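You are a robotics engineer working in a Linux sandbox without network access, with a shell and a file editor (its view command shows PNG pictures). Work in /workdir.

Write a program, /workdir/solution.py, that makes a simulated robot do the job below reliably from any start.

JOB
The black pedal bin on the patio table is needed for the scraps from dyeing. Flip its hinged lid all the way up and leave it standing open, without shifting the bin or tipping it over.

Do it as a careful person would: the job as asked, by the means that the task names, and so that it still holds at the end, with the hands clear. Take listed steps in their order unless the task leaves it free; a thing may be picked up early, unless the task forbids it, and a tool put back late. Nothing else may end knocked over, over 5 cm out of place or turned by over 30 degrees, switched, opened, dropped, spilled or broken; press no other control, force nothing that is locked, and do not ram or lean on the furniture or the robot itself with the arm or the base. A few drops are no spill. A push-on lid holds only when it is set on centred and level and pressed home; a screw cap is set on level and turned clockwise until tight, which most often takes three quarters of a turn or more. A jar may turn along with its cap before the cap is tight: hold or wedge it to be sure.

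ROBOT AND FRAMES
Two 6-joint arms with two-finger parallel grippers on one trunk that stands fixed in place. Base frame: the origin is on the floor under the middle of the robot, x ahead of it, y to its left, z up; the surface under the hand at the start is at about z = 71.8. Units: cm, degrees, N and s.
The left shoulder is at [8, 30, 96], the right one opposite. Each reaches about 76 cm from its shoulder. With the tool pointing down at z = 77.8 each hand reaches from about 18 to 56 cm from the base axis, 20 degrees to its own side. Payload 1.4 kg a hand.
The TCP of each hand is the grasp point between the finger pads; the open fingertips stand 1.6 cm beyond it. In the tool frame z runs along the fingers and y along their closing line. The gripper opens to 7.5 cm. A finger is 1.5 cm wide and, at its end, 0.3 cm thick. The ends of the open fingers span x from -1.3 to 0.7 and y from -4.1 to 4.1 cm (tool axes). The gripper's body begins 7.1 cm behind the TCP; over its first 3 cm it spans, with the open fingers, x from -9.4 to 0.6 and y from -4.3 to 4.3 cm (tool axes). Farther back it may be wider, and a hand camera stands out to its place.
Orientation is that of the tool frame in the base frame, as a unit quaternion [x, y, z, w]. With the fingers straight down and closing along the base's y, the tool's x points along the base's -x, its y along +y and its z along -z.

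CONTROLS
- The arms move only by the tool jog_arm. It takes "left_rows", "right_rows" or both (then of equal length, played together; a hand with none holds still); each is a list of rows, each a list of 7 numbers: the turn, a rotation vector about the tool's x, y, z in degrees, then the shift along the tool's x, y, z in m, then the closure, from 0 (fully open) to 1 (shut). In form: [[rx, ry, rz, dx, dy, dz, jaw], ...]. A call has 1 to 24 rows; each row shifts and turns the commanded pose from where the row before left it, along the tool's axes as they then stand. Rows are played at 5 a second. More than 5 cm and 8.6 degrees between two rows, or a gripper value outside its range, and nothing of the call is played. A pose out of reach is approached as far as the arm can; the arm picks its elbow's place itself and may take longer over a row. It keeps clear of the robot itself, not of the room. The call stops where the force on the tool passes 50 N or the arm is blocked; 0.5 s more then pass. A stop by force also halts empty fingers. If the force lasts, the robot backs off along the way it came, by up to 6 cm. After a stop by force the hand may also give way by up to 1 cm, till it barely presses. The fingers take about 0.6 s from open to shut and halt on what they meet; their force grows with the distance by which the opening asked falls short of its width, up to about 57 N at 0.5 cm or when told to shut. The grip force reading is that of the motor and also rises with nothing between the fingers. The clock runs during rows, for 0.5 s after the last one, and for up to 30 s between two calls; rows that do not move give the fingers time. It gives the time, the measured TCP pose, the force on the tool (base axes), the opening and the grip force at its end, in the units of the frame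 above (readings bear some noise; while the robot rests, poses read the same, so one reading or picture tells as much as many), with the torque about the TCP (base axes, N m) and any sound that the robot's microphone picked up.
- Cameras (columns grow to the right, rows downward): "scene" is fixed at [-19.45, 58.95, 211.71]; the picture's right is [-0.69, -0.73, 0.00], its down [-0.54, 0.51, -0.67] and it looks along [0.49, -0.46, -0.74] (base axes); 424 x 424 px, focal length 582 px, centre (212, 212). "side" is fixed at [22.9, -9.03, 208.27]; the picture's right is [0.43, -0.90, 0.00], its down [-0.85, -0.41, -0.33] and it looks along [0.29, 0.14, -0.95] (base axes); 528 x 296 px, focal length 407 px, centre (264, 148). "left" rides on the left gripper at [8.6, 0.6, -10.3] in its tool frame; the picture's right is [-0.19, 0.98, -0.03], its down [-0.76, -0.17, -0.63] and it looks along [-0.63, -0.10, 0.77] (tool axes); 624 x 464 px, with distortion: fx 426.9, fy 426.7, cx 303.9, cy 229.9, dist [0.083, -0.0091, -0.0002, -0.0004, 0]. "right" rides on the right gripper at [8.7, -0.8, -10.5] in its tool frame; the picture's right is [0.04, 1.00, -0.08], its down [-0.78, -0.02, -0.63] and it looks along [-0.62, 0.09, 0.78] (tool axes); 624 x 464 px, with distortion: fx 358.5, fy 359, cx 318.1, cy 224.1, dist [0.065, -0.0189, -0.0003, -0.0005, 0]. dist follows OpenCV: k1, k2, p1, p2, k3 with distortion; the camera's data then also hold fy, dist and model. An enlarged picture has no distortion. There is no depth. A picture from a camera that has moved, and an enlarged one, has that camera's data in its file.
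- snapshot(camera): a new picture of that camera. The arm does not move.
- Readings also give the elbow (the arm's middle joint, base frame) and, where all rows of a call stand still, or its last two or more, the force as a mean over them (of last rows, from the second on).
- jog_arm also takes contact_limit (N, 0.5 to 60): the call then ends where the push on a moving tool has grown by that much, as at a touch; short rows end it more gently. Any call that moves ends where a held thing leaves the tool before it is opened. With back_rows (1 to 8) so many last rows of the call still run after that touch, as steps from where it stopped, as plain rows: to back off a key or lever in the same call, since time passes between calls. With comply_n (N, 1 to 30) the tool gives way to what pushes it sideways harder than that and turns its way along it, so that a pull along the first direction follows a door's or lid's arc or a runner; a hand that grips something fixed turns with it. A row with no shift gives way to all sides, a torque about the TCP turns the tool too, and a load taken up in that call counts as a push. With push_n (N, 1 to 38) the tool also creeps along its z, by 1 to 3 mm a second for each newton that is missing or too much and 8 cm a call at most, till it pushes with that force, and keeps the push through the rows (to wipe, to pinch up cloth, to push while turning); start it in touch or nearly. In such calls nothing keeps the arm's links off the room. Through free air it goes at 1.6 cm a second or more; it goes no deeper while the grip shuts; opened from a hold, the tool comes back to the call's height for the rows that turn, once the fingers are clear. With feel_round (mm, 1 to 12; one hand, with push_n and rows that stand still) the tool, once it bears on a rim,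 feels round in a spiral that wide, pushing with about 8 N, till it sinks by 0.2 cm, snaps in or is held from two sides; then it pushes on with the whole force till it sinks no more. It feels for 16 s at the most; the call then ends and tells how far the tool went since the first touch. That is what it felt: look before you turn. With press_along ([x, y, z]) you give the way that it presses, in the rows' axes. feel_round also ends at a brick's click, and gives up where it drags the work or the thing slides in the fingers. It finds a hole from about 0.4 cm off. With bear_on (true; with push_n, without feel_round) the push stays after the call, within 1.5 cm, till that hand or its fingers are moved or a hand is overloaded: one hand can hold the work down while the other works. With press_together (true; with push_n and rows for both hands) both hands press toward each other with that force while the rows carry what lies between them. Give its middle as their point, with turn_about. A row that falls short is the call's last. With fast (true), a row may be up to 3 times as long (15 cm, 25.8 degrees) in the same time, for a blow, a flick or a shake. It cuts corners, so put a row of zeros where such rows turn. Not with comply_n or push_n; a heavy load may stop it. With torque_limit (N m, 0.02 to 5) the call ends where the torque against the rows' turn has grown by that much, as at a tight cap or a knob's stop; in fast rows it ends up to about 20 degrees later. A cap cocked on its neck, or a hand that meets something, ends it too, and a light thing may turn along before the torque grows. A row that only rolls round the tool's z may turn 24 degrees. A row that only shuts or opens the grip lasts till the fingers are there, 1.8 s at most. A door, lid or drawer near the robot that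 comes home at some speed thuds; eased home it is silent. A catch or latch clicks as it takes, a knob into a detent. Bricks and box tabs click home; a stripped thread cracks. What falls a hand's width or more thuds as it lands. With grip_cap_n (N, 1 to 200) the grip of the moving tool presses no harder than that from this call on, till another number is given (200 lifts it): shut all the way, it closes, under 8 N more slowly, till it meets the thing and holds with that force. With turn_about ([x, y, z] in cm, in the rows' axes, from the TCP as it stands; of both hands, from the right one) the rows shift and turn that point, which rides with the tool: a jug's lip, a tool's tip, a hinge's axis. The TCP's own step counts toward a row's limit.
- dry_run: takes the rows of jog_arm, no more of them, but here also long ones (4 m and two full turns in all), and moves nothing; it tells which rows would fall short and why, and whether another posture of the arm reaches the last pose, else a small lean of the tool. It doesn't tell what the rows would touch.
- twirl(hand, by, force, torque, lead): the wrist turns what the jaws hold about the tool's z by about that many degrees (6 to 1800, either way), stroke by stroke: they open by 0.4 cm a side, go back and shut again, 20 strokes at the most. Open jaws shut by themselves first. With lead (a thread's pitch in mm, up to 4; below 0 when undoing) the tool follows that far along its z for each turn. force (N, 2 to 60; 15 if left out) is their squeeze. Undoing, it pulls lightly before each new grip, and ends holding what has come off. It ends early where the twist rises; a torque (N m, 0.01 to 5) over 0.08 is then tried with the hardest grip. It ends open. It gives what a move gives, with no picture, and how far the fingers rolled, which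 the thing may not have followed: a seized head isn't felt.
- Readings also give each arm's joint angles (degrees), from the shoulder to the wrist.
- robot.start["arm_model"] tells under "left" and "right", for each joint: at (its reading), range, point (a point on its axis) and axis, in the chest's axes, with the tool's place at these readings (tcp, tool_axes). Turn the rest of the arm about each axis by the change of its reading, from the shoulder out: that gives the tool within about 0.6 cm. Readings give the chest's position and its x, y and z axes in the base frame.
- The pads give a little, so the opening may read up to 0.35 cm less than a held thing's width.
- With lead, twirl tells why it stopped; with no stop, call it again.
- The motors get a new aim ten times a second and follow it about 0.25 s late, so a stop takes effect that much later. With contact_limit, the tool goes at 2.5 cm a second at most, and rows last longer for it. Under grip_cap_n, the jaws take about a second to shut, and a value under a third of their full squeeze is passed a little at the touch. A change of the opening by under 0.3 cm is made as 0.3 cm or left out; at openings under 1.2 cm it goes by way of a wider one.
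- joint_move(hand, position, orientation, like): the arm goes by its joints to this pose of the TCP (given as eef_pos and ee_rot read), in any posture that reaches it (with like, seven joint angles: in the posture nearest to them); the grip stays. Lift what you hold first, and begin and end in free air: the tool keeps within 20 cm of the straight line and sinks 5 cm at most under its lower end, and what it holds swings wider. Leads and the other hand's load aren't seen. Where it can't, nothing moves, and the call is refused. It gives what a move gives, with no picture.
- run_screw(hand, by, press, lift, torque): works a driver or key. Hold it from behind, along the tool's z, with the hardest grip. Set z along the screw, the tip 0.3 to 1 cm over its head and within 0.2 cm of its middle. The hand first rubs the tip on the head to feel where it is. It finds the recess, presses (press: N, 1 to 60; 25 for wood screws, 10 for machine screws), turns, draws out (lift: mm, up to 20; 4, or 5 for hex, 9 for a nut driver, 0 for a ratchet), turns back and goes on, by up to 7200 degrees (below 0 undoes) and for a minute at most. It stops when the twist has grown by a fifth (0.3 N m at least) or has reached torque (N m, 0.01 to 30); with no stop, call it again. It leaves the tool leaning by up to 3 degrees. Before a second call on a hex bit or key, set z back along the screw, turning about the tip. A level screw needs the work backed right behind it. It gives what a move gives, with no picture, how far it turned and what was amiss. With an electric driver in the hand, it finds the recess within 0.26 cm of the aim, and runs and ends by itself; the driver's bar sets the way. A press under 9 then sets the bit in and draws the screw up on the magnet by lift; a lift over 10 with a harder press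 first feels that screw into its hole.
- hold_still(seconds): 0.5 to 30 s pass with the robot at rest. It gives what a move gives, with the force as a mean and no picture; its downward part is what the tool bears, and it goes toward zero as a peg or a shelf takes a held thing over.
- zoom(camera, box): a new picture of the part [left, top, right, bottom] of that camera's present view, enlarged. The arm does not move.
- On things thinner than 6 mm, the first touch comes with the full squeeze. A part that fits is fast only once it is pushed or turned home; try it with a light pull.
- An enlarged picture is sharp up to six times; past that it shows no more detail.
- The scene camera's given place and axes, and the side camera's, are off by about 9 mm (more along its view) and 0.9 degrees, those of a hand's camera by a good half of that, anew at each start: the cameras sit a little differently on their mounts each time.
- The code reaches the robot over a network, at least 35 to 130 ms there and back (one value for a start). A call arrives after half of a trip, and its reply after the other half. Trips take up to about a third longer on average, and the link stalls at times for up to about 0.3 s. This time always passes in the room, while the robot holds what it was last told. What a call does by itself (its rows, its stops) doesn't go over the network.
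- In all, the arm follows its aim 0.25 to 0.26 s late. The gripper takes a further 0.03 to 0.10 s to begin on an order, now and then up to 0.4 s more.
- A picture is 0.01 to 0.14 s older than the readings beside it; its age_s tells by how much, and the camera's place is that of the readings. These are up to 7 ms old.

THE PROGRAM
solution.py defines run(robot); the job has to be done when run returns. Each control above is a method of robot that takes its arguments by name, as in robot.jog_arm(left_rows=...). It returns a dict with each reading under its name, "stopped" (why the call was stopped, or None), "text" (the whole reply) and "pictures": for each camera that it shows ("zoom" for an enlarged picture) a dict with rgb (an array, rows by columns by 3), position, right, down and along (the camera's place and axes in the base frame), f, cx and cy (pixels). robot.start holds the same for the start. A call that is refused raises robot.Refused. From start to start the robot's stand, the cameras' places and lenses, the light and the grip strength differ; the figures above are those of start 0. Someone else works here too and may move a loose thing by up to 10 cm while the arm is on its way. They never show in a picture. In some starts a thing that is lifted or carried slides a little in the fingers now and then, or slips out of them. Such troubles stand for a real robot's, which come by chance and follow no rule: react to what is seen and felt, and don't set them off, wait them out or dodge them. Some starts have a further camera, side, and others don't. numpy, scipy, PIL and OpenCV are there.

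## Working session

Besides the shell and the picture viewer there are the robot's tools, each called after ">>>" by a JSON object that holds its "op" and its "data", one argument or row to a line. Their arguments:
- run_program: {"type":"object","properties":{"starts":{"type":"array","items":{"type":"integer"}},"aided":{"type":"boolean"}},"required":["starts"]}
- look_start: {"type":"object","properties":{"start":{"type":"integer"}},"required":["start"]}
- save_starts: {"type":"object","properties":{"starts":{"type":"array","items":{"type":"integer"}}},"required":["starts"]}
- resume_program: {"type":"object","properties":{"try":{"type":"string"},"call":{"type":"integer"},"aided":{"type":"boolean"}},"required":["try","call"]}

Start 0 reads:
time: 0.0
left_eef_pos: [39.79, 30.09, 88.58]
left_ee_rot: [-0.001, 1.0, -0.003, 0.003]
left_force: [0.1, 0.3, -0.1]
left_wrist_torque: [0.0, 0.01, -0.03]
left_finger_gap: 7.49
left_finger_force: 0.1
left_joint angles: [-0.3, 26.6, 0.0, 93.2, 59.9, 89.6, -0.2]
left_elbow: [19.81, 30.09, 119.6]
right_eef_pos: [39.71, -29.85, 88.42]
right_ee_rot: [-0.002, 1.0, 0.005, 0.001]
right_force: [-0.6, 0.6, 0.6]
right_wrist_torque: [-0.01, -0.02, -0.02]
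right_finger_gap: 7.49
right_finger_force: 0.0
right_joint angles: [0.0, 26.8, 0.0, 93.4, 59.8, 89.4, -0.3]
right_elbow: [19.91, -30.01, 119.6]
chest position: [0.0, -0.01, 95.98]
chest axes: [[1.0, 0.0, 0.0], [0.0, 1.0, 0.0], [0.0, 0.0, 1.0]]
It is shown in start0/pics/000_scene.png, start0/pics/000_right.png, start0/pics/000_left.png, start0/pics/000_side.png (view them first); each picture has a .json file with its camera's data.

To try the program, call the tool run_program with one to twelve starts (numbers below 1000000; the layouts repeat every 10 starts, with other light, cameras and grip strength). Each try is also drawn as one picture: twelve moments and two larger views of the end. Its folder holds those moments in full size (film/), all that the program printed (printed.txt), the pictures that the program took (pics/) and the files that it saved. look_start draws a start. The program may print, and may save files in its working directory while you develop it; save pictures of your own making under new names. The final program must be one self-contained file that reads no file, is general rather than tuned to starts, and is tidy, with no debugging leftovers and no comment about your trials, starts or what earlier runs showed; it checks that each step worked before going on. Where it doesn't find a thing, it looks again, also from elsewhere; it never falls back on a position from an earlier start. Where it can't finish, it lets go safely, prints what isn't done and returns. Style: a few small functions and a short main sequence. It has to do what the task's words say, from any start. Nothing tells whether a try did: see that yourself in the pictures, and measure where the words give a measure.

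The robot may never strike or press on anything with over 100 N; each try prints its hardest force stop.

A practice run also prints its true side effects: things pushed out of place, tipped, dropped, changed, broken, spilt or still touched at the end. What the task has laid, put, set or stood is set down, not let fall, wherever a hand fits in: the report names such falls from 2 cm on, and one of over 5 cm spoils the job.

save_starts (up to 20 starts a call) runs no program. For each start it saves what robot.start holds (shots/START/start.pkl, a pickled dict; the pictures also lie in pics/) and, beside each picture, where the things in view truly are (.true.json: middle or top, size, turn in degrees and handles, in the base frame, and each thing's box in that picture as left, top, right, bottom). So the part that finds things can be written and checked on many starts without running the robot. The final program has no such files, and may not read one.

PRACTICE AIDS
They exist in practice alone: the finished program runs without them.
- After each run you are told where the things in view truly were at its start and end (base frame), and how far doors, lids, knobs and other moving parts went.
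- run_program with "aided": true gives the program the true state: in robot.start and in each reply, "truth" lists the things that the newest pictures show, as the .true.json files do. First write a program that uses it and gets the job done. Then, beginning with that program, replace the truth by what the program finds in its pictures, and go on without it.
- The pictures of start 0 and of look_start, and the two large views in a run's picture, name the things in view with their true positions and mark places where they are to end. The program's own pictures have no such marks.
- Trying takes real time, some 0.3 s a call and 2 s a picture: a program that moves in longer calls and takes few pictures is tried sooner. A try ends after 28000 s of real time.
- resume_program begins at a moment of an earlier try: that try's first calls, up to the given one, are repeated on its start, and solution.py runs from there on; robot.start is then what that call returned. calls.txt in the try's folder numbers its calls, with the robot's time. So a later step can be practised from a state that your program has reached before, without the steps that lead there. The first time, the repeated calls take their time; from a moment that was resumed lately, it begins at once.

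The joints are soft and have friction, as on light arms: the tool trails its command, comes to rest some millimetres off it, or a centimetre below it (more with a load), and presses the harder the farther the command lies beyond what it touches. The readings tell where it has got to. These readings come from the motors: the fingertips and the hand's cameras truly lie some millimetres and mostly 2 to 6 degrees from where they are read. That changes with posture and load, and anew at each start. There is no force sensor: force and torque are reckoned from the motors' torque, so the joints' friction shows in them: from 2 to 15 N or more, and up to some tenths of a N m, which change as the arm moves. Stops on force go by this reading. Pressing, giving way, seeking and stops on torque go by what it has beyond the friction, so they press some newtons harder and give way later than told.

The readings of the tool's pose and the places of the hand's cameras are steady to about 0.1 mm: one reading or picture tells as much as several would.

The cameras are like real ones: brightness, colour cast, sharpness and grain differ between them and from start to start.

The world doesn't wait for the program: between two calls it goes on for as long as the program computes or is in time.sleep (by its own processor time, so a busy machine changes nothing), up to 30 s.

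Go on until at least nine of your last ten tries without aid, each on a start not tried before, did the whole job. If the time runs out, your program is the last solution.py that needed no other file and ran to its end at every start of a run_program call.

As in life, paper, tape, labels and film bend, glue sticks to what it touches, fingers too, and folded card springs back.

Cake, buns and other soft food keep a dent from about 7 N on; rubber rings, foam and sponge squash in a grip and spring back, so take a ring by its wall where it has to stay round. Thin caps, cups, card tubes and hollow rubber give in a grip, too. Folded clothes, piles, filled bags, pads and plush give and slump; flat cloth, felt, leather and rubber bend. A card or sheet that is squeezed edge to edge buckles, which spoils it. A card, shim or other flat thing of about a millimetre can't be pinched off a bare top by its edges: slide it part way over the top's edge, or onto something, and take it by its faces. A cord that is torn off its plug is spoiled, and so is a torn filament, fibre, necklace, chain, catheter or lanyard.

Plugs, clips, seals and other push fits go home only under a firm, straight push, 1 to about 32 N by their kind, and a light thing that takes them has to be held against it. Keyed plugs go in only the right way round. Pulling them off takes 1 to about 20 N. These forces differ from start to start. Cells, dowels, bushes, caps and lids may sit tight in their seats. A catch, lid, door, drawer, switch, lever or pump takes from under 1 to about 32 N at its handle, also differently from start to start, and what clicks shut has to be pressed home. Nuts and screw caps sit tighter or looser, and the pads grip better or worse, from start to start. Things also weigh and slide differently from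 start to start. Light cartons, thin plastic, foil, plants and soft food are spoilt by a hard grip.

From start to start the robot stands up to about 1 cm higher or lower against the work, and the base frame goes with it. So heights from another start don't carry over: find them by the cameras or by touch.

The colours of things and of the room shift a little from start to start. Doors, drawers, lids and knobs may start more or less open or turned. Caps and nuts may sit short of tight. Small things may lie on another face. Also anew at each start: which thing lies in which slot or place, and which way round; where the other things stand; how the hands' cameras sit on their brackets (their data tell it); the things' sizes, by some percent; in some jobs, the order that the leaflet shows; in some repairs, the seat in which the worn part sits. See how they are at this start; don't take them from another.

```bash
cd /workdir; ls -laR . | head -50; cat start0/pics/*.json
```

```text
.:
total 16
drwxr-xr-x  4 agent agent 4096 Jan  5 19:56 .
drwxr-xr-x 22 root  root  4096 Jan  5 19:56 ..
drwxr-xr-x  2 agent agent 4096 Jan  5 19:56 pics
drwxr-xr-x  3 agent agent 4096 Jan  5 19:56 start0

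./pics:
total 8
drwxr-xr-x 2 agent agent 4096 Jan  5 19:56 .
drwxr-xr-x 4 agent agent 4096 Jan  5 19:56 ..

./start0:
total 12
drwxr-xr-x 3 agent agent 4096 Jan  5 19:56 .
drwxr-xr-x 4 agent agent 4096 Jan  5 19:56 ..
drwxr-xr-x 2 agent agent 4096 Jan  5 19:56 pics

./start0/pics:
total 1348
drwxr-xr-x 2 agent agent   4096 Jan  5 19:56 .
drwxr-xr-x 3 agent agent   4096 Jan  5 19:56 ..
-rw-r--r-- 1 agent agent    275 Jan  1  1970 000_left.json
-rw-r--r-- 1 agent agent 400859 Jan  1  1970 000_left.png
-rw-r--r-- 1 agent agent    276 Jan  1  1970 000_right.json
-rw-r--r-- 1 agent agent 341772 Jan  1  1970 000_right.png
-rw-r--r-- 1 agent agent    196 Jan  1  1970 000_scene.json
-rw-r--r-- 1 agent agent 320573 Jan  1  1970 000_scene.png
-rw-r--r-- 1 agent agent    194 Jan  1  1970 000_side.json
-rw-r--r-- 1 agent agent 282751 Jan  1  1970 000_side.png
{"position": [30.95, 30.74, 98.81], "right": [0.1885, 0.9818, 0.0247], "down": [0.7532, -0.1607, 0.6379], "along": [0.6303, -0.1017, -0.7697], "f": 426.9, "cx": 303.9, "cy": 229.9, "fy": 426.7, "dist": [0.083, -0.0091, -0.0002, -0.0004, 0], "model": "radial", "age_s": 0.023}{"position": [30.91, -30.72, 98.89], "right": [-0.0451, 0.9945, 0.0951], "down": [0.7789, -0.0246, 0.6267], "along": [0.6256, 0.1023, -0.7734], "f": 358.5, "cx": 318.1, "cy": 224.1, "fy": 359.0, "dist": [0.065, -0.0189, -0.0003, -0.0005, 0], "model": "radial", "age_s": 0.039}{"position": [-19.45, 58.95, 211.71], "right": [-0.685, -0.7286, 0.0], "down": [-0.5386, 0.5064, -0.6734], "along": [0.4906, -0.4612, -0.7393], "f": 582.5, "cx": 212.0, "cy": 212.0, "age_s": 0.06}{"position": [22.9, -9.03, 208.27], "right": [0.435, -0.9004, 0.0], "down": [-0.8511, -0.4111, -0.3266], "along": [0.2941, 0.1421, -0.9452], "f": 406.6, "cx": 264.0, "cy": 148.0, "age_s": 0.088}
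```

View /workdir/start0/pics/000_scene.png

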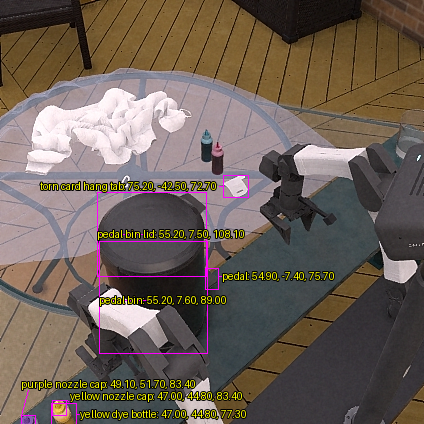

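View /workdir/start0/pics/000_right.png

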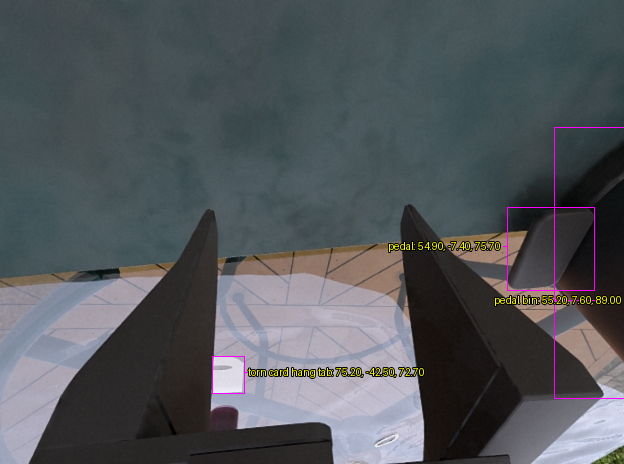

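View /workdir/start0/pics/000_left.png

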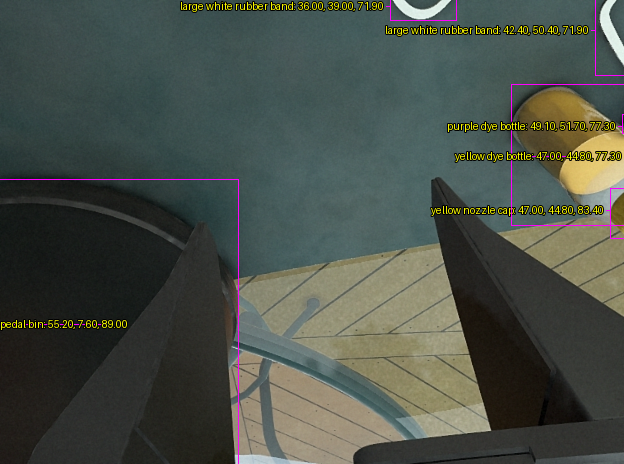

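View /workdir/start0/pics/000_side.png

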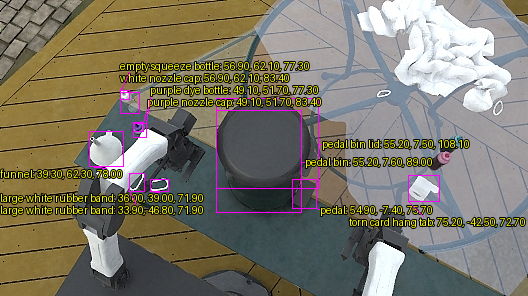

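>>> {"op": "save_starts", "data": {
  "starts": [0,1,2,3,4,5,6,7,8,9,10,11,12,13,14,15,16,17,18,19]
}}

```text
shots/0: start.pkl, pics/000_scene.true.json, pics/000_right.true.json, pics/000_left.true.json, pics/000_side.true.json
shots/1: start.pkl, pics/000_scene.true.json, pics/000_right.true.json, pics/000_left.true.json, pics/000_side.true.json
shots/2: start.pkl, pics/000_scene.true.json, pics/000_right.true.json, pics/000_left.true.json, pics/000_side.true.json
shots/3: start.pkl, pics/000_scene.true.json, pics/000_right.true.json, pics/000_left.true.json, pics/000_side.true.json
shots/4: start.pkl, pics/000_scene.true.json, pics/000_right.true.json, pics/000_left.true.json, pics/000_side.true.json
shots/5: start.pkl, pics/000_scene.true.json, pics/000_right.true.json, pics/000_left.true.json, pics/000_side.true.json
shots/6: start.pkl, pics/000_scene.true.json, pics/000_right.true.json, pics/000_left.true.json, pics/000_side.true.json
shots/7: start.pkl, pics/000_scene.true.json, pics/000_right.true.json, pics/000_left.true.json, pics/000_side.true.json
shots/8: start.pkl, pics/000_scene.true.json, pics/000_right.true.json, pics/000_left.true.json, pics/000_side.true.json
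shots/9: start.pkl, pics/000_scene.true.json, pics/000_right.true.json, pics/000_left.true.json, pics/000_side.true.json
shots/10: start.pkl, pics/000_scene.true.json, pics/000_right.true.json, pics/000_left.true.json, pics/000_side.true.json
shots/11: start.pkl, pics/000_scene.true.json, pics/000_right.true.json, pics/000_left.true.json
shots/12: start.pkl, pics/000_scene.true.json, pics/000_right.true.json, pics/000_left.true.json, pics/000_side.true.json
shots/13: start.pkl, pics/000_scene.true.json, pics/000_right.true.json, pics/000_left.true.json, pics/000_side.true.json
shots/14: start.pkl, pics/000_scene.true.json, pics/000_right.true.json, pics/000_left.true.json, pics/000_side.true.json
shots/15: start.pkl, pics/000_scene.true.json, pics/000_right.true.json, pics/000_left.true.json, pics/000_side.true.json
shots/16: start.pkl, pics/000_scene.true.json, pics/000_right.true.json, pics/000_left.true.json, pics/000_side.true.json
shots/17: start.pkl, pics/000_scene.true.json, pics/000_right.true.json, pics/000_left.true.json, pics/000_side.true.json
shots/18: start.pkl, pics/000_scene.true.json, pics/000_right.true.json, pics/000_left.true.json, pics/000_side.true.json
shots/19: start.pkl, pics/000_scene.true.json, pics/000_right.true.json, pics/000_left.true.json, pics/000_side.true.json
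```

```bash
cd /workdir; cat shots/0/pics/000_scene.true.json; echo; python3 -c "
import pickle,json
s=pickle.load(open('shots/0/start.pkl','rb'))
for k,v in s.items():
    if k!='pictures': print(k,':',v)
for i in range(20):
    s=pickle.load(open(f'shots/{i}/start.pkl','rb'))
    t=json.load(open(f'shots/{i}/pics/000_scene.true.json'))
    print(i, s['left_eef_pos'], s['right_eef_pos'])
    for c in ('scene','side'):
        if c in s['pictures']:
            p=s['pictures'][c]; print('  ',c,p['rgb'].shape,{k:v for k,v in p.items() if k!='rgb'})
"; nproc; python3 -c "import cv2,scipy,numpy;print(cv2.__version__,scipy.__version__,numpy.__version__)"; pip list 2>/dev/null
```

```text
{"time_s": 0.0, "things": [{"name": "pedal bin lid", "centre": [55.2, 7.5, 108.1], "handles": [[55.0, -6.1, 106.9]], "moves": "turns", "axis": [-1.0, 0.02, 0.0], "pivot": [55.5, 20.1, 106.7], "now": -0.0, "shut_open": [0.0, 94.0], "box": [97, 192, 206, 276]}, {"name": "yellow nozzle cap", "centre": [47.0, 44.8, 83.4], "size": [2.9, 2.9, 3.2], "yaw": -81.0, "tilt": 0, "foot_top_z": [81.9, 85.0], "box": [52, 400, 66, 415]}, {"name": "large white rubber band", "centre": [36.0, 39.0, 71.9], "corners": [[38.9, 37.0, 71.9], [35.4, 42.5, 71.9], [33.4, 40.3, 71.9], [36.6, 35.6, 71.9]], "top_z": 71.9, "own_corners": [[33.6, 41.3, 71.9], [35.9, 36.0, 71.9], [38.9, 37.0, 71.9], [35.9, 42.1, 71.9]], "lies_open": 1.0}, {"name": "yellow dye bottle", "centre": [47.0, 44.8, 77.3], "size": [4.1, 4.1, 11.0], "yaw": -81.0, "tilt": 0, "foot_top_z": [71.8, 82.7], "box": [51, 403, 76, 424]}, {"name": "purple nozzle cap", "centre": [49.1, 51.7, 83.4], "size": [2.9, 2.9, 3.2], "yaw": 25.0, "tilt": 0, "foot_top_z": [81.9, 85.0], "box": [21, 415, 35, 424]}, {"name": "large white rubber band", "centre": [33.9, 46.8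, 71.9], "corners": [[37.1, 45.4, 71.9], [37.2, 48.0, 71.9], [31.5, 48.6, 71.9], [30.7, 45.3, 71.9]], "top_z": 71.9, "own_corners": [[31.3, 44.8, 71.9], [37.1, 45.4, 71.9], [35.7, 49.0, 71.9], [31.5, 48.6, 71.9]], "lies_open": 1.0}, {"name": "purple dye bottle", "centre": [49.1, 51.7, 77.3], "size": [4.1, 4.1, 11.0], "yaw": 25.0, "tilt": 0, "foot_top_z": [71.8, 82.7]}, {"name": "large white rubber band", "centre": [42.4, 50.4, 71.9], "corners": [[46.1, 50.4, 71.9], [43.7, 53.8, 71.9], [38.9, 50.2, 71.9], [41.1, 47.0, 71.9]], "top_z": 71.9, "own_corners": [[41.9, 53.5, 71.9], [39.2, 49.1, 71.9], [42.4, 47.3, 71.9], [46.0, 51.5, 71.9]], "lies_open": 1.0}, {"name": "pedal bin", "centre": [55.2, 7.6, 89.0], "size": [25.0, 25.0, 34.5], "yaw": -1.0, "tilt": 0, "foot_top_z": [71.8, 106.3], "box": [99, 241, 207, 353]}, {"name": "pedal", "centre": [54.9, -7.4, 75.7], "handles": [[54.9, -7.7, 76.2]], "moves": "turns", "axis": [1.0, -0.02, 0.0], "pivot": [55.4, 17.1, 75.4], "now": -0.0, "shut_open": [0.0, 6.0], "box": [205, 268, 218, 289]}, {"name": "funnel", "centre": [39.3, 62.3, 78.0], "size": [13.5, 11.5, 12.5], "yaw": 25.0, "tilt": 0, "foot_top_z": [71.8, 84.3]}, {"name": "white nozzle cap", "centre": [56.9, 62.1, 83.4], "size": [2.9, 2.9, 3.2], "yaw": -127.0, "tilt": 0, "foot_top_z": [81.9, 85.0]}, {"name": "empty squeeze bottle", "centre": [56.9, 62.1, 77.3], "size": [4.1, 4.1, 11.0], "yaw": -127.0, "tilt": 0, "foot_top_z": [71.8, 82.7]}, {"name": "torn card hang tab", "centre": [75.2, -42.5, 72.7], "corners": [[79.5, -40.4, 72.0], [72.8, -38.6, 72.3], [71.6, -44.3, 72.3], [78.0, -47.9, 72.0]], "top_z": 73.5, "own_corners": [[72.8, -38.6, 72.3], [71.6, -44.3, 72.3], [78.0, -47.9, 72.0], [79.5, -40.4, 72.0]], "lies_open": 1.0, "box": [223, 175, 248, 197]}]}
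stopped : None
text : time: 0.0
left_eef_pos: [39.79, 30.09, 88.58]
left_ee_rot: [-0.001, 1.0, -0.003, 0.003]
left_force: [0.1, 0.3, -0.1]
left_wrist_torque: [0.0, 0.01, -0.03]
left_finger_gap: 7.49
left_finger_force: 0.1
left_joint angles: [-0.3, 26.6, 0.0, 93.2, 59.9, 89.6, -0.2]
left_elbow: [19.81, 30.09, 119.6]
right_eef_pos: [39.71, -29.85, 88.42]
right_ee_rot: [-0.002, 1.0, 0.005, 0.001]
right_force: [-0.6, 0.6, 0.6]
right_wrist_torque: [-0.01, -0.02, -0.02]
right_finger_gap: 7.49
right_finger_force: 0.0
right_joint angles: [0.0, 26.8, 0.0, 93.4, 59.8, 89.4, -0.3]
right_elbow: [19.91, -30.01, 119.6]
chest position: [0.0, -0.01, 95.98]
chest axes: [[1.0, 0.0, 0.0], [0.0, 1.0, 0.0], [0.0, 0.0, 1.0]]
time : 0.0
left_eef_pos : [39.79, 30.09, 88.58]
left_ee_rot : [-0.001, 1.0, -0.003, 0.003]
left_force : [0.1, 0.3, -0.1]
left_wrist_torque : [0.0, 0.01, -0.03]
left_finger_gap : 7.49
left_finger_force : 0.1
left_joint angles : [-0.3, 26.6, 0.0, 93.2, 59.9, 89.6, -0.2]
left_elbow : [19.81, 30.09, 119.6]
right_eef_pos : [39.71, -29.85, 88.42]
right_ee_rot : [-0.002, 1.0, 0.005, 0.001]
right_force : [-0.6, 0.6, 0.6]
right_wrist_torque : [-0.01, -0.02, -0.02]
right_finger_gap : 7.49
right_finger_force : 0.0
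right_joint angles : [0.0, 26.8, 0.0, 93.4, 59.8, 89.4, -0.3]
right_elbow : [19.91, -30.01, 119.6]
chest position : [0.0, -0.01, 95.98]
chest axes : [[1.0, 0.0, 0.0], [0.0, 1.0, 0.0], [0.0, 0.0, 1.0]]
arm_model : {'left': {'at': [-0.34, 26.59, 0.0, 93.24, 59.86, 89.59, -0.2], 'range': [[-148.0, 173.0], [-88.0, 118.0], [0.0, 0.0], [2.0, 175.0], [-88.0, 88.0], [2.0, 178.0], [-118.0, 118.0]], 'point': [[6.0, 30.0, -4.09], [8.0, 30.01, 0.0], [8.0, 30.01, 0.0], [19.81, 30.08, 23.61], [44.05, 30.22, 16.63], [48.04, 30.25, 9.25], [44.11, 30.2, 5.7]], 'axis': [[0.0, 0.0, -1.0], [-0.0059, 1.0, 0.0], [0.0, 0.0, 0.0], [-0.0059, 1.0, 0.0], [-0.0059, 1.0, 0.0], [1.0, 0.0059, 0.0055], [-0.0055, 0.0071, 1.0]], 'slides': [False, False, False, False, False, False, False], 'tcp': [39.79, 30.1, -7.42], 'tool_axes': [[-1.0, -0.0024, -0.0055], [-0.0024, 1.0, -0.0072], [0.0055, -0.0071, -1.0]]}, 'right': {'at': [-0.04, 26.77, 0.0, 93.39, 59.76, 89.36, -0.27], 'range': [[-148.0, 173.0], [-88.0, 118.0], [0.0, 0.0], [2.0, 175.0], [-88.0, 88.0], [2.0, 178.0], [-118.0, 118.0]], 'point': [[6.0, -30.0, -4.09], [8.0, -30.0, 0.0], [8.0, -30.0, 0.0], [19.89, -30.01, 23.57], [44.09, -30.03, 16.45], [48.05, -30.03, 9.05], [44.1, -29.99, 5.52]], 'axis': [[0.0, 0.0, 1.0], [0.0007, 1.0, 0.0], [0.0, 0.0, 0.0], [0.0007, 1.0, 0.0], [0.0007, 1.0, 0.0], [-1.0, 0.0007, -0.0013], [0.0013, 0.0111, -0.9999]], 'slides': [False, False, False, False, False, False, False], 'tcp': [39.72, -29.86, -7.59], 'tool_axes': [[-1.0, -0.0041, -0.0014], [-0.0041, 0.9999, 0.0111], [0.0013, 0.0111, -0.9999]]}}
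0 [39.79, 30.09, 88.58] [39.71, -29.85, 88.42]
   scene (424, 424, 3) {'position': array([-19.45,  58.95, 211.71]), 'right': array([-0.685 , -0.7286,  0.    ]), 'down': array([-0.5386,  0.5064, -0.6734]), 'along': array([ 0.4906, -0.4612, -0.7393]), 'f': 582.5, 'cx': 212.0, 'cy': 212.0, 'age_s': 0.06}
   side (296, 528, 3) {'position': array([ 22.9 ,  -9.03, 208.27]), 'right': array([ 0.435 , -0.9004,  0.    ]), 'down': array([-0.8511, -0.4111, -0.3266]), 'along': array([ 0.2941,  0.1421, -0.9452]), 'f': 406.6, 'cx': 264.0, 'cy': 148.0, 'age_s': 0.088}
1 [39.79, 30.1, 88.56] [39.86, -29.92, 88.42]
   scene (424, 424, 3) {'position': array([ 59.44,  69.68, 172.4 ]), 'right': array([-0.9526,  0.3042,  0.    ]), 'down': array([ 0.1501,  0.47  , -0.8698]), 'along': array([-0.2646, -0.8286, -0.4934]), 'f': 582.5, 'cx': 212.0, 'cy': 212.0, 'age_s': 0.103}
   side (296, 528, 3) {'position': array([ 28.48,  12.89, 209.12]), 'right': array([-0.7687, -0.6396,  0.    ]), 'down': array([-0.6289,  0.7559, -0.1821]), 'along': array([ 0.1164, -0.1399, -0.9833]), 'f': 406.6, 'cx': 264.0, 'cy': 148.0, 'age_s': 0.108}
2 [39.47, 30.13, 88.9] [39.58, -29.96, 88.41]
   scene (424, 424, 3) {'position': array([  8.36, -74.36, 216.41]), 'right': array([ 0.9148, -0.4039,  0.    ]), 'down': array([-0.311 , -0.7045, -0.6379]), 'along': array([ 0.2576,  0.5836, -0.7701]), 'f': 557.9, 'cx': 212.0, 'cy': 212.0, 'age_s': 0.031}
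   side (296, 528, 3) {'position': array([  6.75,  11.53, 203.95]), 'right': array([-0.3006, -0.9538,  0.    ]), 'down': array([-0.8372,  0.2639, -0.4791]), 'along': array([ 0.457 , -0.144 , -0.8778]), 'f': 406.6, 'cx': 264.0, 'cy': 148.0, 'age_s': 0.049}
3 [39.73, 30.08, 88.57] [39.77, -29.9, 88.42]
   scene (424, 424, 3) {'position': array([  5.12,  51.8 , 184.89]), 'right': array([-0.8006, -0.5992,  0.    ]), 'down': array([-0.4324,  0.5778, -0.6923]), 'along': array([ 0.4148, -0.5542, -0.7216]), 'f': 419.5, 'cx': 212.0, 'cy': 212.0, 'age_s': 0.04}
   side (296, 528, 3) {'position': array([ 27.64,  -5.51, 210.09]), 'right': array([ 0.3768, -0.9263,  0.    ]), 'down': array([-0.8957, -0.3643, -0.255 ]), 'along': array([ 0.2362,  0.0961, -0.9669]), 'f': 406.6, 'cx': 264.0, 'cy': 148.0, 'age_s': 0.033}
4 [39.36, 30.06, 89.18] [39.77, -29.96, 88.45]
   scene (424, 424, 3) {'position': array([ 80.81,  37.02, 195.84]), 'right': array([-0.6848,  0.7287,  0.    ]), 'down': array([ 0.5841,  0.5489, -0.5979]), 'along': array([-0.4357, -0.4095, -0.8016]), 'f': 582.5, 'cx': 212.0, 'cy': 212.0, 'age_s': 0.036}
   side (296, 528, 3) {'position': array([ 24.93,  -0.6 , 209.82]), 'right': array([ 0.0432, -0.9991,  0.    ]), 'down': array([-0.947 , -0.0409, -0.3188]), 'along': array([ 0.3185,  0.0138, -0.9478]), 'f': 406.6, 'cx': 264.0, 'cy': 148.0, 'age_s': 0.04}
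5 [39.39, 30.07, 88.98] [39.67, -29.86, 88.41]
   scene (424, 424, 3) {'position': array([108.84,  43.2 , 170.8 ]), 'right': array([-0.554 ,  0.8325,  0.    ]), 'down': array([ 0.4096,  0.2726, -0.8706]), 'along': array([-0.7248, -0.4823, -0.4921]), 'f': 582.5, 'cx': 212.0, 'cy': 212.0, 'age_s': 0.024}
   side (296, 528, 3) {'position': array([ 56.07,  -9.11, 211.23]), 'right': array([0.8728, 0.4881, 0.    ]), 'down': array([ 0.4761, -0.8513, -0.2206]), 'along': array([-0.1077,  0.1925, -0.9754]), 'f': 406.6, 'cx': 264.0, 'cy': 148.0, 'age_s': 0.049}
6 [39.83, 29.78, 88.52] [39.74, -29.86, 88.39]
   scene (424, 424, 3) {'position': array([  8.35,  60.82, 176.  ]), 'right': array([-0.8167, -0.577 ,  0.    ]), 'down': array([-0.3735,  0.5287, -0.7622]), 'along': array([ 0.4398, -0.6225, -0.6474]), 'f': 400.6, 'cx': 212.0, 'cy': 212.0, 'age_s': 0.13}
   side (296, 528, 3) {'position': array([ 26.56, -16.84, 207.41]), 'right': array([ 0.7625, -0.647 ,  0.    ]), 'down': array([-0.6092, -0.7178, -0.3371]), 'along': array([ 0.2181,  0.257 , -0.9415]), 'f': 322.8, 'cx': 264.0, 'cy': 148.0, 'age_s': 0.109}
7 [39.77, 30.11, 88.5] [39.7, -29.73, 88.42]
   scene (424, 424, 3) {'position': array([ -5.72, -70.45, 213.78]), 'right': array([ 0.8587, -0.5125,  0.    ]), 'down': array([-0.3778, -0.6329, -0.6758]), 'along': array([ 0.3463,  0.5803, -0.7371]), 'f': 540.8, 'cx': 212.0, 'cy': 212.0, 'age_s': 0.087}
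   side (296, 528, 3) {'position': array([  9.36,  -4.96, 205.98]), 'right': array([ 0.1548, -0.9879,  0.    ]), 'down': array([-0.8824, -0.1383, -0.4498]), 'along': array([ 0.4444,  0.0696, -0.8931]), 'f': 406.6, 'cx': 264.0, 'cy': 148.0, 'age_s': 0.076}
8 [39.83, 30.08, 88.53] [39.54, -30.02, 88.39]
   scene (424, 424, 3) {'position': array([ 93.57,  -7.56, 191.51]), 'right': array([0.0797, 0.9968, 0.    ]), 'down': array([ 0.7197, -0.0575, -0.6919]), 'along': array([-0.6897,  0.0551, -0.722 ]), 'f': 582.5, 'cx': 212.0, 'cy': 212.0, 'age_s': 0.103}
   side (296, 528, 3) {'position': array([ 19.35,   5.56, 209.45]), 'right': array([-0.2395, -0.9709,  0.    ]), 'down': array([-0.9231,  0.2277, -0.3101]), 'along': array([ 0.301 , -0.0742, -0.9507]), 'f': 406.6, 'cx': 264.0, 'cy': 148.0, 'age_s': 0.101}
9 [39.55, 30.06, 88.82] [39.78, -29.96, 88.42]
   scene (424, 424, 3) {'position': array([ 69.22,  41.31, 194.64]), 'right': array([-0.7893,  0.614 ,  0.    ]), 'down': array([ 0.4892,  0.6289, -0.6042]), 'along': array([-0.371 , -0.477 , -0.7968]), 'f': 582.5, 'cx': 212.0, 'cy': 212.0, 'age_s': 0.051}
   side (296, 528, 3) {'position': array([ 22.46,  -1.81, 209.57]), 'right': array([ 0.1032, -0.9947,  0.    ]), 'down': array([-0.9593, -0.0995, -0.2644]), 'along': array([ 0.263 ,  0.0273, -0.9644]), 'f': 406.6, 'cx': 264.0, 'cy': 148.0, 'age_s': 0.052}
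10 [39.79, 30.1, 88.6] [39.71, -29.86, 88.42]
   scene (424, 424, 3) {'position': array([ 73.56,  68.51, 169.66]), 'right': array([-0.9041,  0.4273,  0.    ]), 'down': array([ 0.2038,  0.4313, -0.8789]), 'along': array([-0.3755, -0.7946, -0.4771]), 'f': 582.5, 'cx': 212.0, 'cy': 212.0, 'age_s': 0.079}
   side (296, 528, 3) {'position': array([ 31.64,  -2.98, 210.23]), 'right': array([-0.0018, -1.    ,  0.    ]), 'down': array([-0.9803,  0.0018, -0.1974]), 'along': array([ 1.974e-01, -4.000e-04, -9.803e-01]), 'f': 406.6, 'cx': 264.0, 'cy': 148.0, 'age_s': 0.035}
11 [39.81, 30.1, 88.54] [39.85, -29.92, 88.42]
   scene (424, 424, 3) {'position': array([ 22.21, -10.57, 208.44]), 'right': array([ 0.5148, -0.8573,  0.    ]), 'down': array([-0.8212, -0.4931, -0.287 ]), 'along': array([ 0.2461,  0.1478, -0.9579]), 'f': 582.5, 'cx': 212.0, 'cy': 212.0, 'age_s': 0.12}
12 [39.47, 30.11, 88.91] [39.57, -29.99, 88.41]
   scene (424, 424, 3) {'position': array([ 69.1 ,  44.82, 194.12]), 'right': array([-0.8454,  0.5342,  0.    ]), 'down': array([ 0.4128,  0.6533, -0.6346]), 'along': array([-0.339 , -0.5365, -0.7728]), 'f': 582.5, 'cx': 212.0, 'cy': 212.0, 'age_s': 0.024}
   side (296, 528, 3) {'position': array([ 12.83,  -1.25, 207.04]), 'right': array([ 0.0467, -0.9989,  0.    ]), 'down': array([-0.9045, -0.0423, -0.4244]), 'along': array([ 0.424 ,  0.0198, -0.9055]), 'f': 406.6, 'cx': 264.0, 'cy': 148.0, 'age_s': 0.015}
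13 [39.74, 30.09, 88.57] [39.77, -29.88, 88.42]
   scene (424, 424, 3) {'position': array([  8.92, -12.05, 204.08]), 'right': array([ 0.3356, -0.942 ,  0.    ]), 'down': array([-0.828 , -0.295 , -0.4767]), 'along': array([ 0.4491,  0.16  , -0.879 ]), 'f': 554.2, 'cx': 212.0, 'cy': 212.0, 'age_s': 0.047}
   side (296, 528, 3) {'position': array([ 74.73, -14.6 , 204.07]), 'right': array([0.4606, 0.8876, 0.    ]), 'down': array([ 0.7836, -0.4066, -0.4697]), 'along': array([-0.4169,  0.2163, -0.8828]), 'f': 406.6, 'cx': 264.0, 'cy': 148.0, 'age_s': 0.096}
14 [39.34, 30.06, 89.19] [39.76, -29.97, 88.42]
   scene (424, 424, 3) {'position': array([115.83,  15.56, 175.04]), 'right': array([-0.1898,  0.9818,  0.    ]), 'down': array([ 0.5187,  0.1003, -0.849 ]), 'along': array([-0.8336, -0.1611, -0.5283]), 'f': 582.5, 'cx': 212.0, 'cy': 212.0, 'age_s': 0.085}
   side (296, 528, 3) {'position': array([ 37.52, -22.27, 208.92]), 'right': array([ 0.9678, -0.2518,  0.    ]), 'down': array([-0.2315, -0.8896, -0.3936]), 'along': array([ 0.0991,  0.381 , -0.9193]), 'f': 406.6, 'cx': 264.0, 'cy': 148.0, 'age_s': 0.1}
15 [39.39, 30.05, 88.99] [39.67, -29.87, 88.42]
   scene (424, 424, 3) {'position': array([ 82.06,  42.09, 193.43]), 'right': array([-0.7401,  0.6725,  0.    ]), 'down': array([ 0.5209,  0.5732, -0.6326]), 'along': array([-0.4254, -0.4682, -0.7745]), 'f': 582.5, 'cx': 212.0, 'cy': 212.0, 'age_s': 0.118}
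   side (296, 528, 3) {'position': array([ 63.1 , -16.5 , 209.12]), 'right': array([0.8173, 0.5762, 0.    ]), 'down': array([ 0.5408, -0.7671, -0.345 ]), 'along': array([-0.1988,  0.282 , -0.9386]), 'f': 406.6, 'cx': 264.0, 'cy': 148.0, 'age_s': 0.101}
16 [39.84, 29.79, 88.54] [39.75, -29.87, 88.38]
   scene (424, 424, 3) {'position': array([ 79.63,  41.04, 195.12]), 'right': array([-0.7336,  0.6796,  0.    ]), 'down': array([ 0.5489,  0.5925, -0.5897]), 'along': array([-0.4008, -0.4326, -0.8076]), 'f': 582.5, 'cx': 212.0, 'cy': 212.0, 'age_s': 0.124}
   side (296, 528, 3) {'position': array([ 38.31,  -2.08, 211.12]), 'right': array([ 0.724 , -0.6898,  0.    ]), 'down': array([-0.6777, -0.7112, -0.1867]), 'along': array([ 0.1288,  0.1352, -0.9824]), 'f': 406.6, 'cx': 264.0, 'cy': 148.0, 'age_s': 0.076}
17 [39.78, 30.13, 88.49] [39.7, -29.72, 88.43]
   scene (424, 424, 3) {'position': array([ 90.88,  17.89, 191.83]), 'right': array([-0.2647,  0.9643,  0.    ]), 'down': array([ 0.7183,  0.1971, -0.6672]), 'along': array([-0.6434, -0.1766, -0.7448]), 'f': 582.5, 'cx': 212.0, 'cy': 212.0, 'age_s': 0.097}
   side (296, 528, 3) {'position': array([3.2140e+01, 2.1000e-01, 2.1085e+02]), 'right': array([ 0.6506, -0.7594,  0.    ]), 'down': array([-0.7519, -0.6441, -0.1405]), 'along': array([ 0.1067,  0.0914, -0.9901]), 'f': 406.6, 'cx': 264.0, 'cy': 148.0, 'age_s': 0.107}
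18 [39.82, 30.09, 88.51] [39.56, -30.04, 88.39]
   scene (424, 424, 3) {'position': array([ 91.8 , -15.94, 191.46]), 'right': array([0.2553, 0.9669, 0.    ]), 'down': array([ 0.6946, -0.1834, -0.6957]), 'along': array([-0.6726,  0.1776, -0.7184]), 'f': 582.5, 'cx': 212.0, 'cy': 212.0, 'age_s': 0.018}
   side (296, 528, 3) {'position': array([  8.73,  15.92, 205.18]), 'right': array([-0.4253, -0.905 ,  0.    ]), 'down': array([-0.8131,  0.3821, -0.4392]), 'along': array([ 0.3975, -0.1868, -0.8984]), 'f': 406.6, 'cx': 264.0, 'cy': 148.0, 'age_s': 0.036}
19 [39.55, 30.07, 88.83] [39.78, -29.96, 88.41]
   scene (424, 424, 3) {'position': array([ -2.51,  75.15, 211.88]), 'right': array([-0.8702, -0.4927,  0.    ]), 'down': array([-0.3708,  0.655 , -0.6583]), 'along': array([ 0.3243, -0.5729, -0.7527]), 'f': 582.5, 'cx': 212.0, 'cy': 212.0, 'age_s': 0.08}
   side (296, 528, 3) {'position': array([ 23.24,  -0.45, 209.72]), 'right': array([ 0.0337, -0.9994,  0.    ]), 'down': array([-0.9673, -0.0326, -0.2516]), 'along': array([ 0.2514,  0.0085, -0.9678]), 'f': 406.6, 'cx': 264.0, 'cy': 148.0, 'age_s': 0.071}
2
4.12.0 1.16.1 2.3.5
```

```bash
cd /workdir; mkdir -p dev; cat > dev/common.py <<'E'
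import pickle,json,glob,numpy as np,cv2
def load(i):
    s=pickle.load(open(f'/workdir/shots/{i}/start.pkl','rb'))
    T={}
    for f in glob.glob(f'/workdir/shots/{i}/pics/*.true.json'):
        for t in json.load(open(f))['things']:
            T.setdefault(t['name']+('' if 'pedal' in t['name'] else str(t['centre'])),t)
    return s,T
E
cd dev; python3 -c "
from common import *
for i in range(20):
    s,T=load(i)
    print(i)
    for n in ('pedal bin','pedal bin lid','pedal'):
        print('   ',{k:v for k,v in T.get(n,{}).items() if k not in('box','moves')})
ims=[]
for i in range(20):
    s,T=load(i)
    im=s['pictures']['scene']['rgb'][...,::-1].copy(); cv2.putText(im,str(i),(5,20),0,0.7,(0,255,255),2); ims.append(im)
cv2.imwrite('m1.png',np.vstack([np.hstack(ims[r*4:r*4+4]) for r in range(3)]))
cv2.imwrite('m2.png',np.vstack([np.hstack(ims[r*4:r*4+4]) for r in range(3,5)]))
"
```

```text
0
    {'name': 'pedal bin', 'centre': [55.2, 7.6, 89.0], 'size': [25.0, 25.0, 34.5], 'yaw': -1.0, 'tilt': 0, 'foot_top_z': [71.8, 106.3]}
    {'name': 'pedal bin lid', 'centre': [55.2, 7.5, 108.1], 'handles': [[55.0, -6.1, 106.9]], 'axis': [-1.0, 0.02, 0.0], 'pivot': [55.5, 20.1, 106.7], 'now': -0.0, 'shut_open': [0.0, 94.0]}
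    {'name': 'pedal', 'centre': [54.9, -7.4, 75.7], 'handles': [[54.9, -7.7, 76.2]], 'axis': [1.0, -0.02, 0.0], 'pivot': [55.4, 17.1, 75.4], 'now': -0.0, 'shut_open': [0.0, 6.0]}
1
    {'name': 'pedal bin', 'centre': [50.2, 3.3, 88.6], 'size': [25.0, 25.0, 34.5], 'yaw': 1.0, 'tilt': 0, 'foot_top_z': [71.3, 105.8]}
    {'name': 'pedal bin lid', 'centre': [50.2, 3.2, 107.7], 'handles': [[50.4, -10.4, 106.4]], 'axis': [-1.0, -0.02, 0.0], 'pivot': [50.0, 15.8, 106.2], 'now': -0.0, 'shut_open': [0.0, 94.0]}
    {'name': 'pedal', 'centre': [50.5, -11.7, 75.2], 'handles': [[50.5, -12.0, 75.7]], 'axis': [1.0, 0.02, 0.0], 'pivot': [50.0, 12.8, 74.9], 'now': -0.0, 'shut_open': [0.0, 6.0]}
2
    {'name': 'pedal bin', 'centre': [53.9, 3.2, 89.9], 'size': [25.0, 25.0, 34.5], 'yaw': -7.0, 'tilt': 0, 'foot_top_z': [72.6, 107.1]}
    {'name': 'pedal bin lid', 'centre': [53.9, 3.1, 108.9], 'handles': [[52.3, -10.4, 107.7]], 'axis': [-0.99, 0.12, 0.0], 'pivot': [55.4, 15.6, 107.5], 'now': -0.0, 'shut_open': [0.0, 94.0]}
    {'name': 'pedal', 'centre': [52.1, -11.7, 76.5], 'handles': [[52.1, -12.0, 77.0]], 'axis': [0.99, -0.12, 0.0], 'pivot': [55.0, 12.6, 76.2], 'now': -0.0, 'shut_open': [0.0, 6.0]}
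3
    {'name': 'pedal bin', 'centre': [54.5, 5.3, 89.4], 'size': [25.0, 25.0, 34.5], 'yaw': 4.0, 'tilt': 0, 'foot_top_z': [72.2, 106.7]}
    {'name': 'pedal bin lid', 'centre': [54.5, 5.2, 108.5], 'handles': [[55.5, -8.3, 107.3]], 'axis': [-1.0, -0.07, 0.0], 'pivot': [53.6, 17.8, 107.1], 'now': -0.0, 'shut_open': [0.0, 94.0]}
    {'name': 'pedal', 'centre': [55.6, -9.6, 76.1], 'handles': [[55.6, -9.9, 76.6]], 'axis': [1.0, 0.07, 0.0], 'pivot': [53.8, 14.8, 75.8], 'now': -0.0, 'shut_open': [0.0, 6.0]}
4
    {'name': 'pedal bin', 'centre': [57.3, 9.3, 90.0], 'size': [25.0, 25.0, 34.5], 'yaw': 1.0, 'tilt': 0, 'foot_top_z': [72.7, 107.2]}
    {'name': 'pedal bin lid', 'centre': [57.3, 9.2, 109.1], 'handles': [[57.5, -4.4, 107.8]], 'axis': [-1.0, -0.02, 0.0], 'pivot': [57.0, 21.8, 107.6], 'now': -0.0, 'shut_open': [0.0, 94.0]}
    {'name': 'pedal', 'centre': [57.6, -5.7, 76.6], 'handles': [[57.6, -6.0, 77.1]], 'axis': [1.0, 0.02, 0.0], 'pivot': [57.1, 18.8, 76.3], 'now': -0.0, 'shut_open': [0.0, 6.0]}
5
    {'name': 'pedal bin', 'centre': [59.4, 9.1, 89.9], 'size': [25.0, 25.0, 34.5], 'yaw': 0.0, 'tilt': 0, 'foot_top_z': [72.6, 107.1]}
    {'name': 'pedal bin lid', 'centre': [59.4, 9.0, 109.0], 'handles': [[59.3, -4.6, 107.7]], 'axis': [-1.0, 0.01, 0.0], 'pivot': [59.5, 21.6, 107.5], 'now': -0.0, 'shut_open': [0.0, 94.0]}
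    {'name': 'pedal', 'centre': [59.3, -5.9, 76.5], 'handles': [[59.3, -6.2, 77.0]], 'axis': [1.0, -0.01, 0.0], 'pivot': [59.5, 18.6, 76.2], 'now': -0.0, 'shut_open': [0.0, 6.0]}
6
    {'name': 'pedal bin', 'centre': [58.5, 11.9, 88.7], 'size': [25.0, 25.0, 34.5], 'yaw': 6.0, 'tilt': 0, 'foot_top_z': [71.5, 106.0]}
    {'name': 'pedal bin lid', 'centre': [58.5, 11.8, 107.8], 'handles': [[59.9, -1.8, 106.6]], 'axis': [-0.99, -0.1, 0.0], 'pivot': [57.2, 24.3, 106.4], 'now': -0.0, 'shut_open': [0.0, 94.0]}
    {'name': 'pedal', 'centre': [60.1, -3.1, 75.4], 'handles': [[60.1, -3.4, 75.9]], 'axis': [0.99, 0.1, 0.0], 'pivot': [57.6, 21.3, 75.1], 'now': -0.0, 'shut_open': [0.0, 6.0]}
7
    {'name': 'pedal bin', 'centre': [50.7, 11.0, 89.3], 'size': [25.0, 25.0, 34.5], 'yaw': 2.0, 'tilt': 0, 'foot_top_z': [72.0, 106.5]}
    {'name': 'pedal bin lid', 'centre': [50.7, 10.9, 108.4], 'handles': [[51.1, -2.6, 107.1]], 'axis': [-1.0, -0.03, 0.0], 'pivot': [50.2, 23.5, 106.9], 'now': -0.0, 'shut_open': [0.0, 94.0]}
    {'name': 'pedal', 'centre': [51.2, -3.9, 75.9], 'handles': [[51.2, -4.2, 76.4]], 'axis': [1.0, 0.03, 0.0], 'pivot': [50.3, 20.5, 75.6], 'now': -0.0, 'shut_open': [0.0, 6.0]}
8
    {'name': 'pedal bin', 'centre': [50.3, 1.0, 89.6], 'size': [25.0, 25.0, 34.5], 'yaw': -3.0, 'tilt': 0, 'foot_top_z': [72.4, 106.9]}
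    {'name': 'pedal bin lid', 'centre': [50.3, 0.9, 108.7], 'handles': [[49.6, -12.7, 107.5]], 'axis': [-1.0, 0.05, 0.0], 'pivot': [51.0, 13.5, 107.3], 'now': -0.0, 'shut_open': [0.0, 94.0]}
    {'name': 'pedal', 'centre': [49.6, -14.0, 76.3], 'handles': [[49.6, -14.3, 76.8]], 'axis': [1.0, -0.05, 0.0], 'pivot': [50.8, 10.5, 76.0], 'now': -0.0, 'shut_open': [0.0, 6.0]}
9
    {'name': 'pedal bin', 'centre': [51.1, 6.4, 89.0], 'size': [25.0, 25.0, 34.5], 'yaw': -3.0, 'tilt': 0, 'foot_top_z': [71.8, 106.3]}
    {'name': 'pedal bin lid', 'centre': [51.1, 6.3, 108.1], 'handles': [[50.5, -7.3, 106.9]], 'axis': [-1.0, 0.04, 0.0], 'pivot': [51.7, 18.9, 106.7], 'now': -0.0, 'shut_open': [0.0, 94.0]}
    {'name': 'pedal', 'centre': [50.5, -8.6, 75.7], 'handles': [[50.5, -8.9, 76.2]], 'axis': [1.0, -0.04, 0.0], 'pivot': [51.6, 15.9, 75.4], 'now': -0.0, 'shut_open': [0.0, 6.0]}
10
    {'name': 'pedal bin', 'centre': [55.2, 7.6, 89.0], 'size': [25.0, 25.0, 34.5], 'yaw': -1.0, 'tilt': 0, 'foot_top_z': [71.8, 106.3]}
    {'name': 'pedal bin lid', 'centre': [55.2, 7.5, 108.1], 'handles': [[55.0, -6.1, 106.9]], 'axis': [-1.0, 0.02, 0.0], 'pivot': [55.5, 20.1, 106.7], 'now': -0.0, 'shut_open': [0.0, 94.0]}
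    {'name': 'pedal', 'centre': [54.9, -7.4, 75.7], 'handles': [[54.9, -7.7, 76.2]], 'axis': [1.0, -0.02, 0.0], 'pivot': [55.4, 17.1, 75.4], 'now': -0.0, 'shut_open': [0.0, 6.0]}
11
    {'name': 'pedal bin', 'centre': [50.2, 3.3, 88.6], 'size': [25.0, 25.0, 34.5], 'yaw': 1.0, 'tilt': 0, 'foot_top_z': [71.3, 105.8]}
    {'name': 'pedal bin lid', 'centre': [50.2, 3.2, 107.7], 'handles': [[50.4, -10.4, 106.4]], 'axis': [-1.0, -0.02, 0.0], 'pivot': [50.0, 15.8, 106.2], 'now': -0.0, 'shut_open': [0.0, 94.0]}
    {'name': 'pedal', 'centre': [50.5, -11.7, 75.2], 'handles': [[50.5, -12.0, 75.7]], 'axis': [1.0, 0.02, 0.0], 'pivot': [50.0, 12.8, 74.9], 'now': -0.0, 'shut_open': [0.0, 6.0]}
12
    {'name': 'pedal bin', 'centre': [53.9, 3.2, 89.9], 'size': [25.0, 25.0, 34.5], 'yaw': -7.0, 'tilt': 0, 'foot_top_z': [72.6, 107.1]}
    {'name': 'pedal bin lid', 'centre': [53.9, 3.1, 108.9], 'handles': [[52.3, -10.4, 107.7]], 'axis': [-0.99, 0.12, 0.0], 'pivot': [55.4, 15.6, 107.5], 'now': -0.0, 'shut_open': [0.0, 94.0]}
    {'name': 'pedal', 'centre': [52.1, -11.7, 76.5], 'handles': [[52.1, -12.0, 77.0]], 'axis': [0.99, -0.12, 0.0], 'pivot': [55.0, 12.6, 76.2], 'now': -0.0, 'shut_open': [0.0, 6.0]}
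13
    {'name': 'pedal bin', 'centre': [54.5, 5.3, 89.4], 'size': [25.0, 25.0, 34.5], 'yaw': 4.0, 'tilt': 0, 'foot_top_z': [72.2, 106.7]}
    {'name': 'pedal bin lid', 'centre': [54.5, 5.2, 108.5], 'handles': [[55.5, -8.3, 107.3]], 'axis': [-1.0, -0.07, 0.0], 'pivot': [53.6, 17.8, 107.1], 'now': -0.0, 'shut_open': [0.0, 94.0]}
    {'name': 'pedal', 'centre': [55.6, -9.6, 76.1], 'handles': [[55.6, -9.9, 76.6]], 'axis': [1.0, 0.07, 0.0], 'pivot': [53.8, 14.8, 75.8], 'now': -0.0, 'shut_open': [0.0, 6.0]}
14
    {'name': 'pedal bin', 'centre': [57.3, 9.3, 90.0], 'size': [25.0, 25.0, 34.5], 'yaw': 1.0, 'tilt': 0, 'foot_top_z': [72.7, 107.2]}
    {'name': 'pedal bin lid', 'centre': [57.3, 9.2, 109.1], 'handles': [[57.5, -4.4, 107.8]], 'axis': [-1.0, -0.02, 0.0], 'pivot': [57.0, 21.8, 107.6], 'now': -0.0, 'shut_open': [0.0, 94.0]}
    {'name': 'pedal', 'centre': [57.6, -5.7, 76.6], 'handles': [[57.6, -6.0, 77.1]], 'axis': [1.0, 0.02, 0.0], 'pivot': [57.1, 18.8, 76.3], 'now': -0.0, 'shut_open': [0.0, 6.0]}
15
    {'name': 'pedal bin', 'centre': [59.4, 9.1, 89.9], 'size': [25.0, 25.0, 34.5], 'yaw': 0.0, 'tilt': 0, 'foot_top_z': [72.6, 107.1]}
    {'name': 'pedal bin lid', 'centre': [59.4, 9.0, 109.0], 'handles': [[59.3, -4.6, 107.7]], 'axis': [-1.0, 0.01, 0.0], 'pivot': [59.5, 21.6, 107.5], 'now': -0.0, 'shut_open': [0.0, 94.0]}
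    {'name': 'pedal', 'centre': [59.3, -5.9, 76.5], 'handles': [[59.3, -6.2, 77.0]], 'axis': [1.0, -0.01, 0.0], 'pivot': [59.5, 18.6, 76.2], 'now': -0.0, 'shut_open': [0.0, 6.0]}
16
    {'name': 'pedal bin', 'centre': [58.5, 11.9, 88.7], 'size': [25.0, 25.0, 34.5], 'yaw': 6.0, 'tilt': 0, 'foot_top_z': [71.5, 106.0]}
    {'name': 'pedal bin lid', 'centre': [58.5, 11.8, 107.8], 'handles': [[59.9, -1.8, 106.6]], 'axis': [-0.99, -0.1, 0.0], 'pivot': [57.2, 24.3, 106.4], 'now': -0.0, 'shut_open': [0.0, 94.0]}
    {'name': 'pedal', 'centre': [60.1, -3.1, 75.4], 'handles': [[60.1, -3.4, 75.9]], 'axis': [0.99, 0.1, 0.0], 'pivot': [57.6, 21.3, 75.1], 'now': -0.0, 'shut_open': [0.0, 6.0]}
17
    {'name': 'pedal bin', 'centre': [50.7, 11.0, 89.3], 'size': [25.0, 25.0, 34.5], 'yaw': 2.0, 'tilt': 0, 'foot_top_z': [72.0, 106.5]}
    {'name': 'pedal bin lid', 'centre': [50.7, 10.9, 108.4], 'handles': [[51.1, -2.6, 107.1]], 'axis': [-1.0, -0.03, 0.0], 'pivot': [50.2, 23.5, 106.9], 'now': -0.0, 'shut_open': [0.0, 94.0]}
    {'name': 'pedal', 'centre': [51.2, -3.9, 75.9], 'handles': [[51.2, -4.2, 76.4]], 'axis': [1.0, 0.03, 0.0], 'pivot': [50.3, 20.5, 75.6], 'now': -0.0, 'shut_open': [0.0, 6.0]}
18
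    {'name': 'pedal bin', 'centre': [50.3, 1.0, 89.6], 'size': [25.0, 25.0, 34.5], 'yaw': -3.0, 'tilt': 0, 'foot_top_z': [72.4, 106.9]}
    {'name': 'pedal bin lid', 'centre': [50.3, 0.9, 108.7], 'handles': [[49.6, -12.7, 107.5]], 'axis': [-1.0, 0.05, 0.0], 'pivot': [51.0, 13.5, 107.3], 'now': -0.0, 'shut_open': [0.0, 94.0]}
    {'name': 'pedal', 'centre': [49.6, -14.0, 76.3], 'handles': [[49.6, -14.3, 76.8]], 'axis': [1.0, -0.05, 0.0], 'pivot': [50.8, 10.5, 76.0], 'now': -0.0, 'shut_open': [0.0, 6.0]}
19
    {'name': 'pedal bin', 'centre': [51.1, 6.4, 89.0], 'size': [25.0, 25.0, 34.5], 'yaw': -3.0, 'tilt': 0, 'foot_top_z': [71.8, 106.3]}
    {'name': 'pedal bin lid', 'centre': [51.1, 6.3, 108.1], 'handles': [[50.5, -7.3, 106.9]], 'axis': [-1.0, 0.04, 0.0], 'pivot': [51.7, 18.9, 106.7], 'now': -0.0, 'shut_open': [0.0, 94.0]}
    {'name': 'pedal', 'centre': [50.5, -8.6, 75.7], 'handles': [[50.5, -8.9, 76.2]], 'axis': [1.0, -0.04, 0.0], 'pivot': [51.6, 15.9, 75.4], 'now': -0.0, 'shut_open': [0.0, 6.0]}
```

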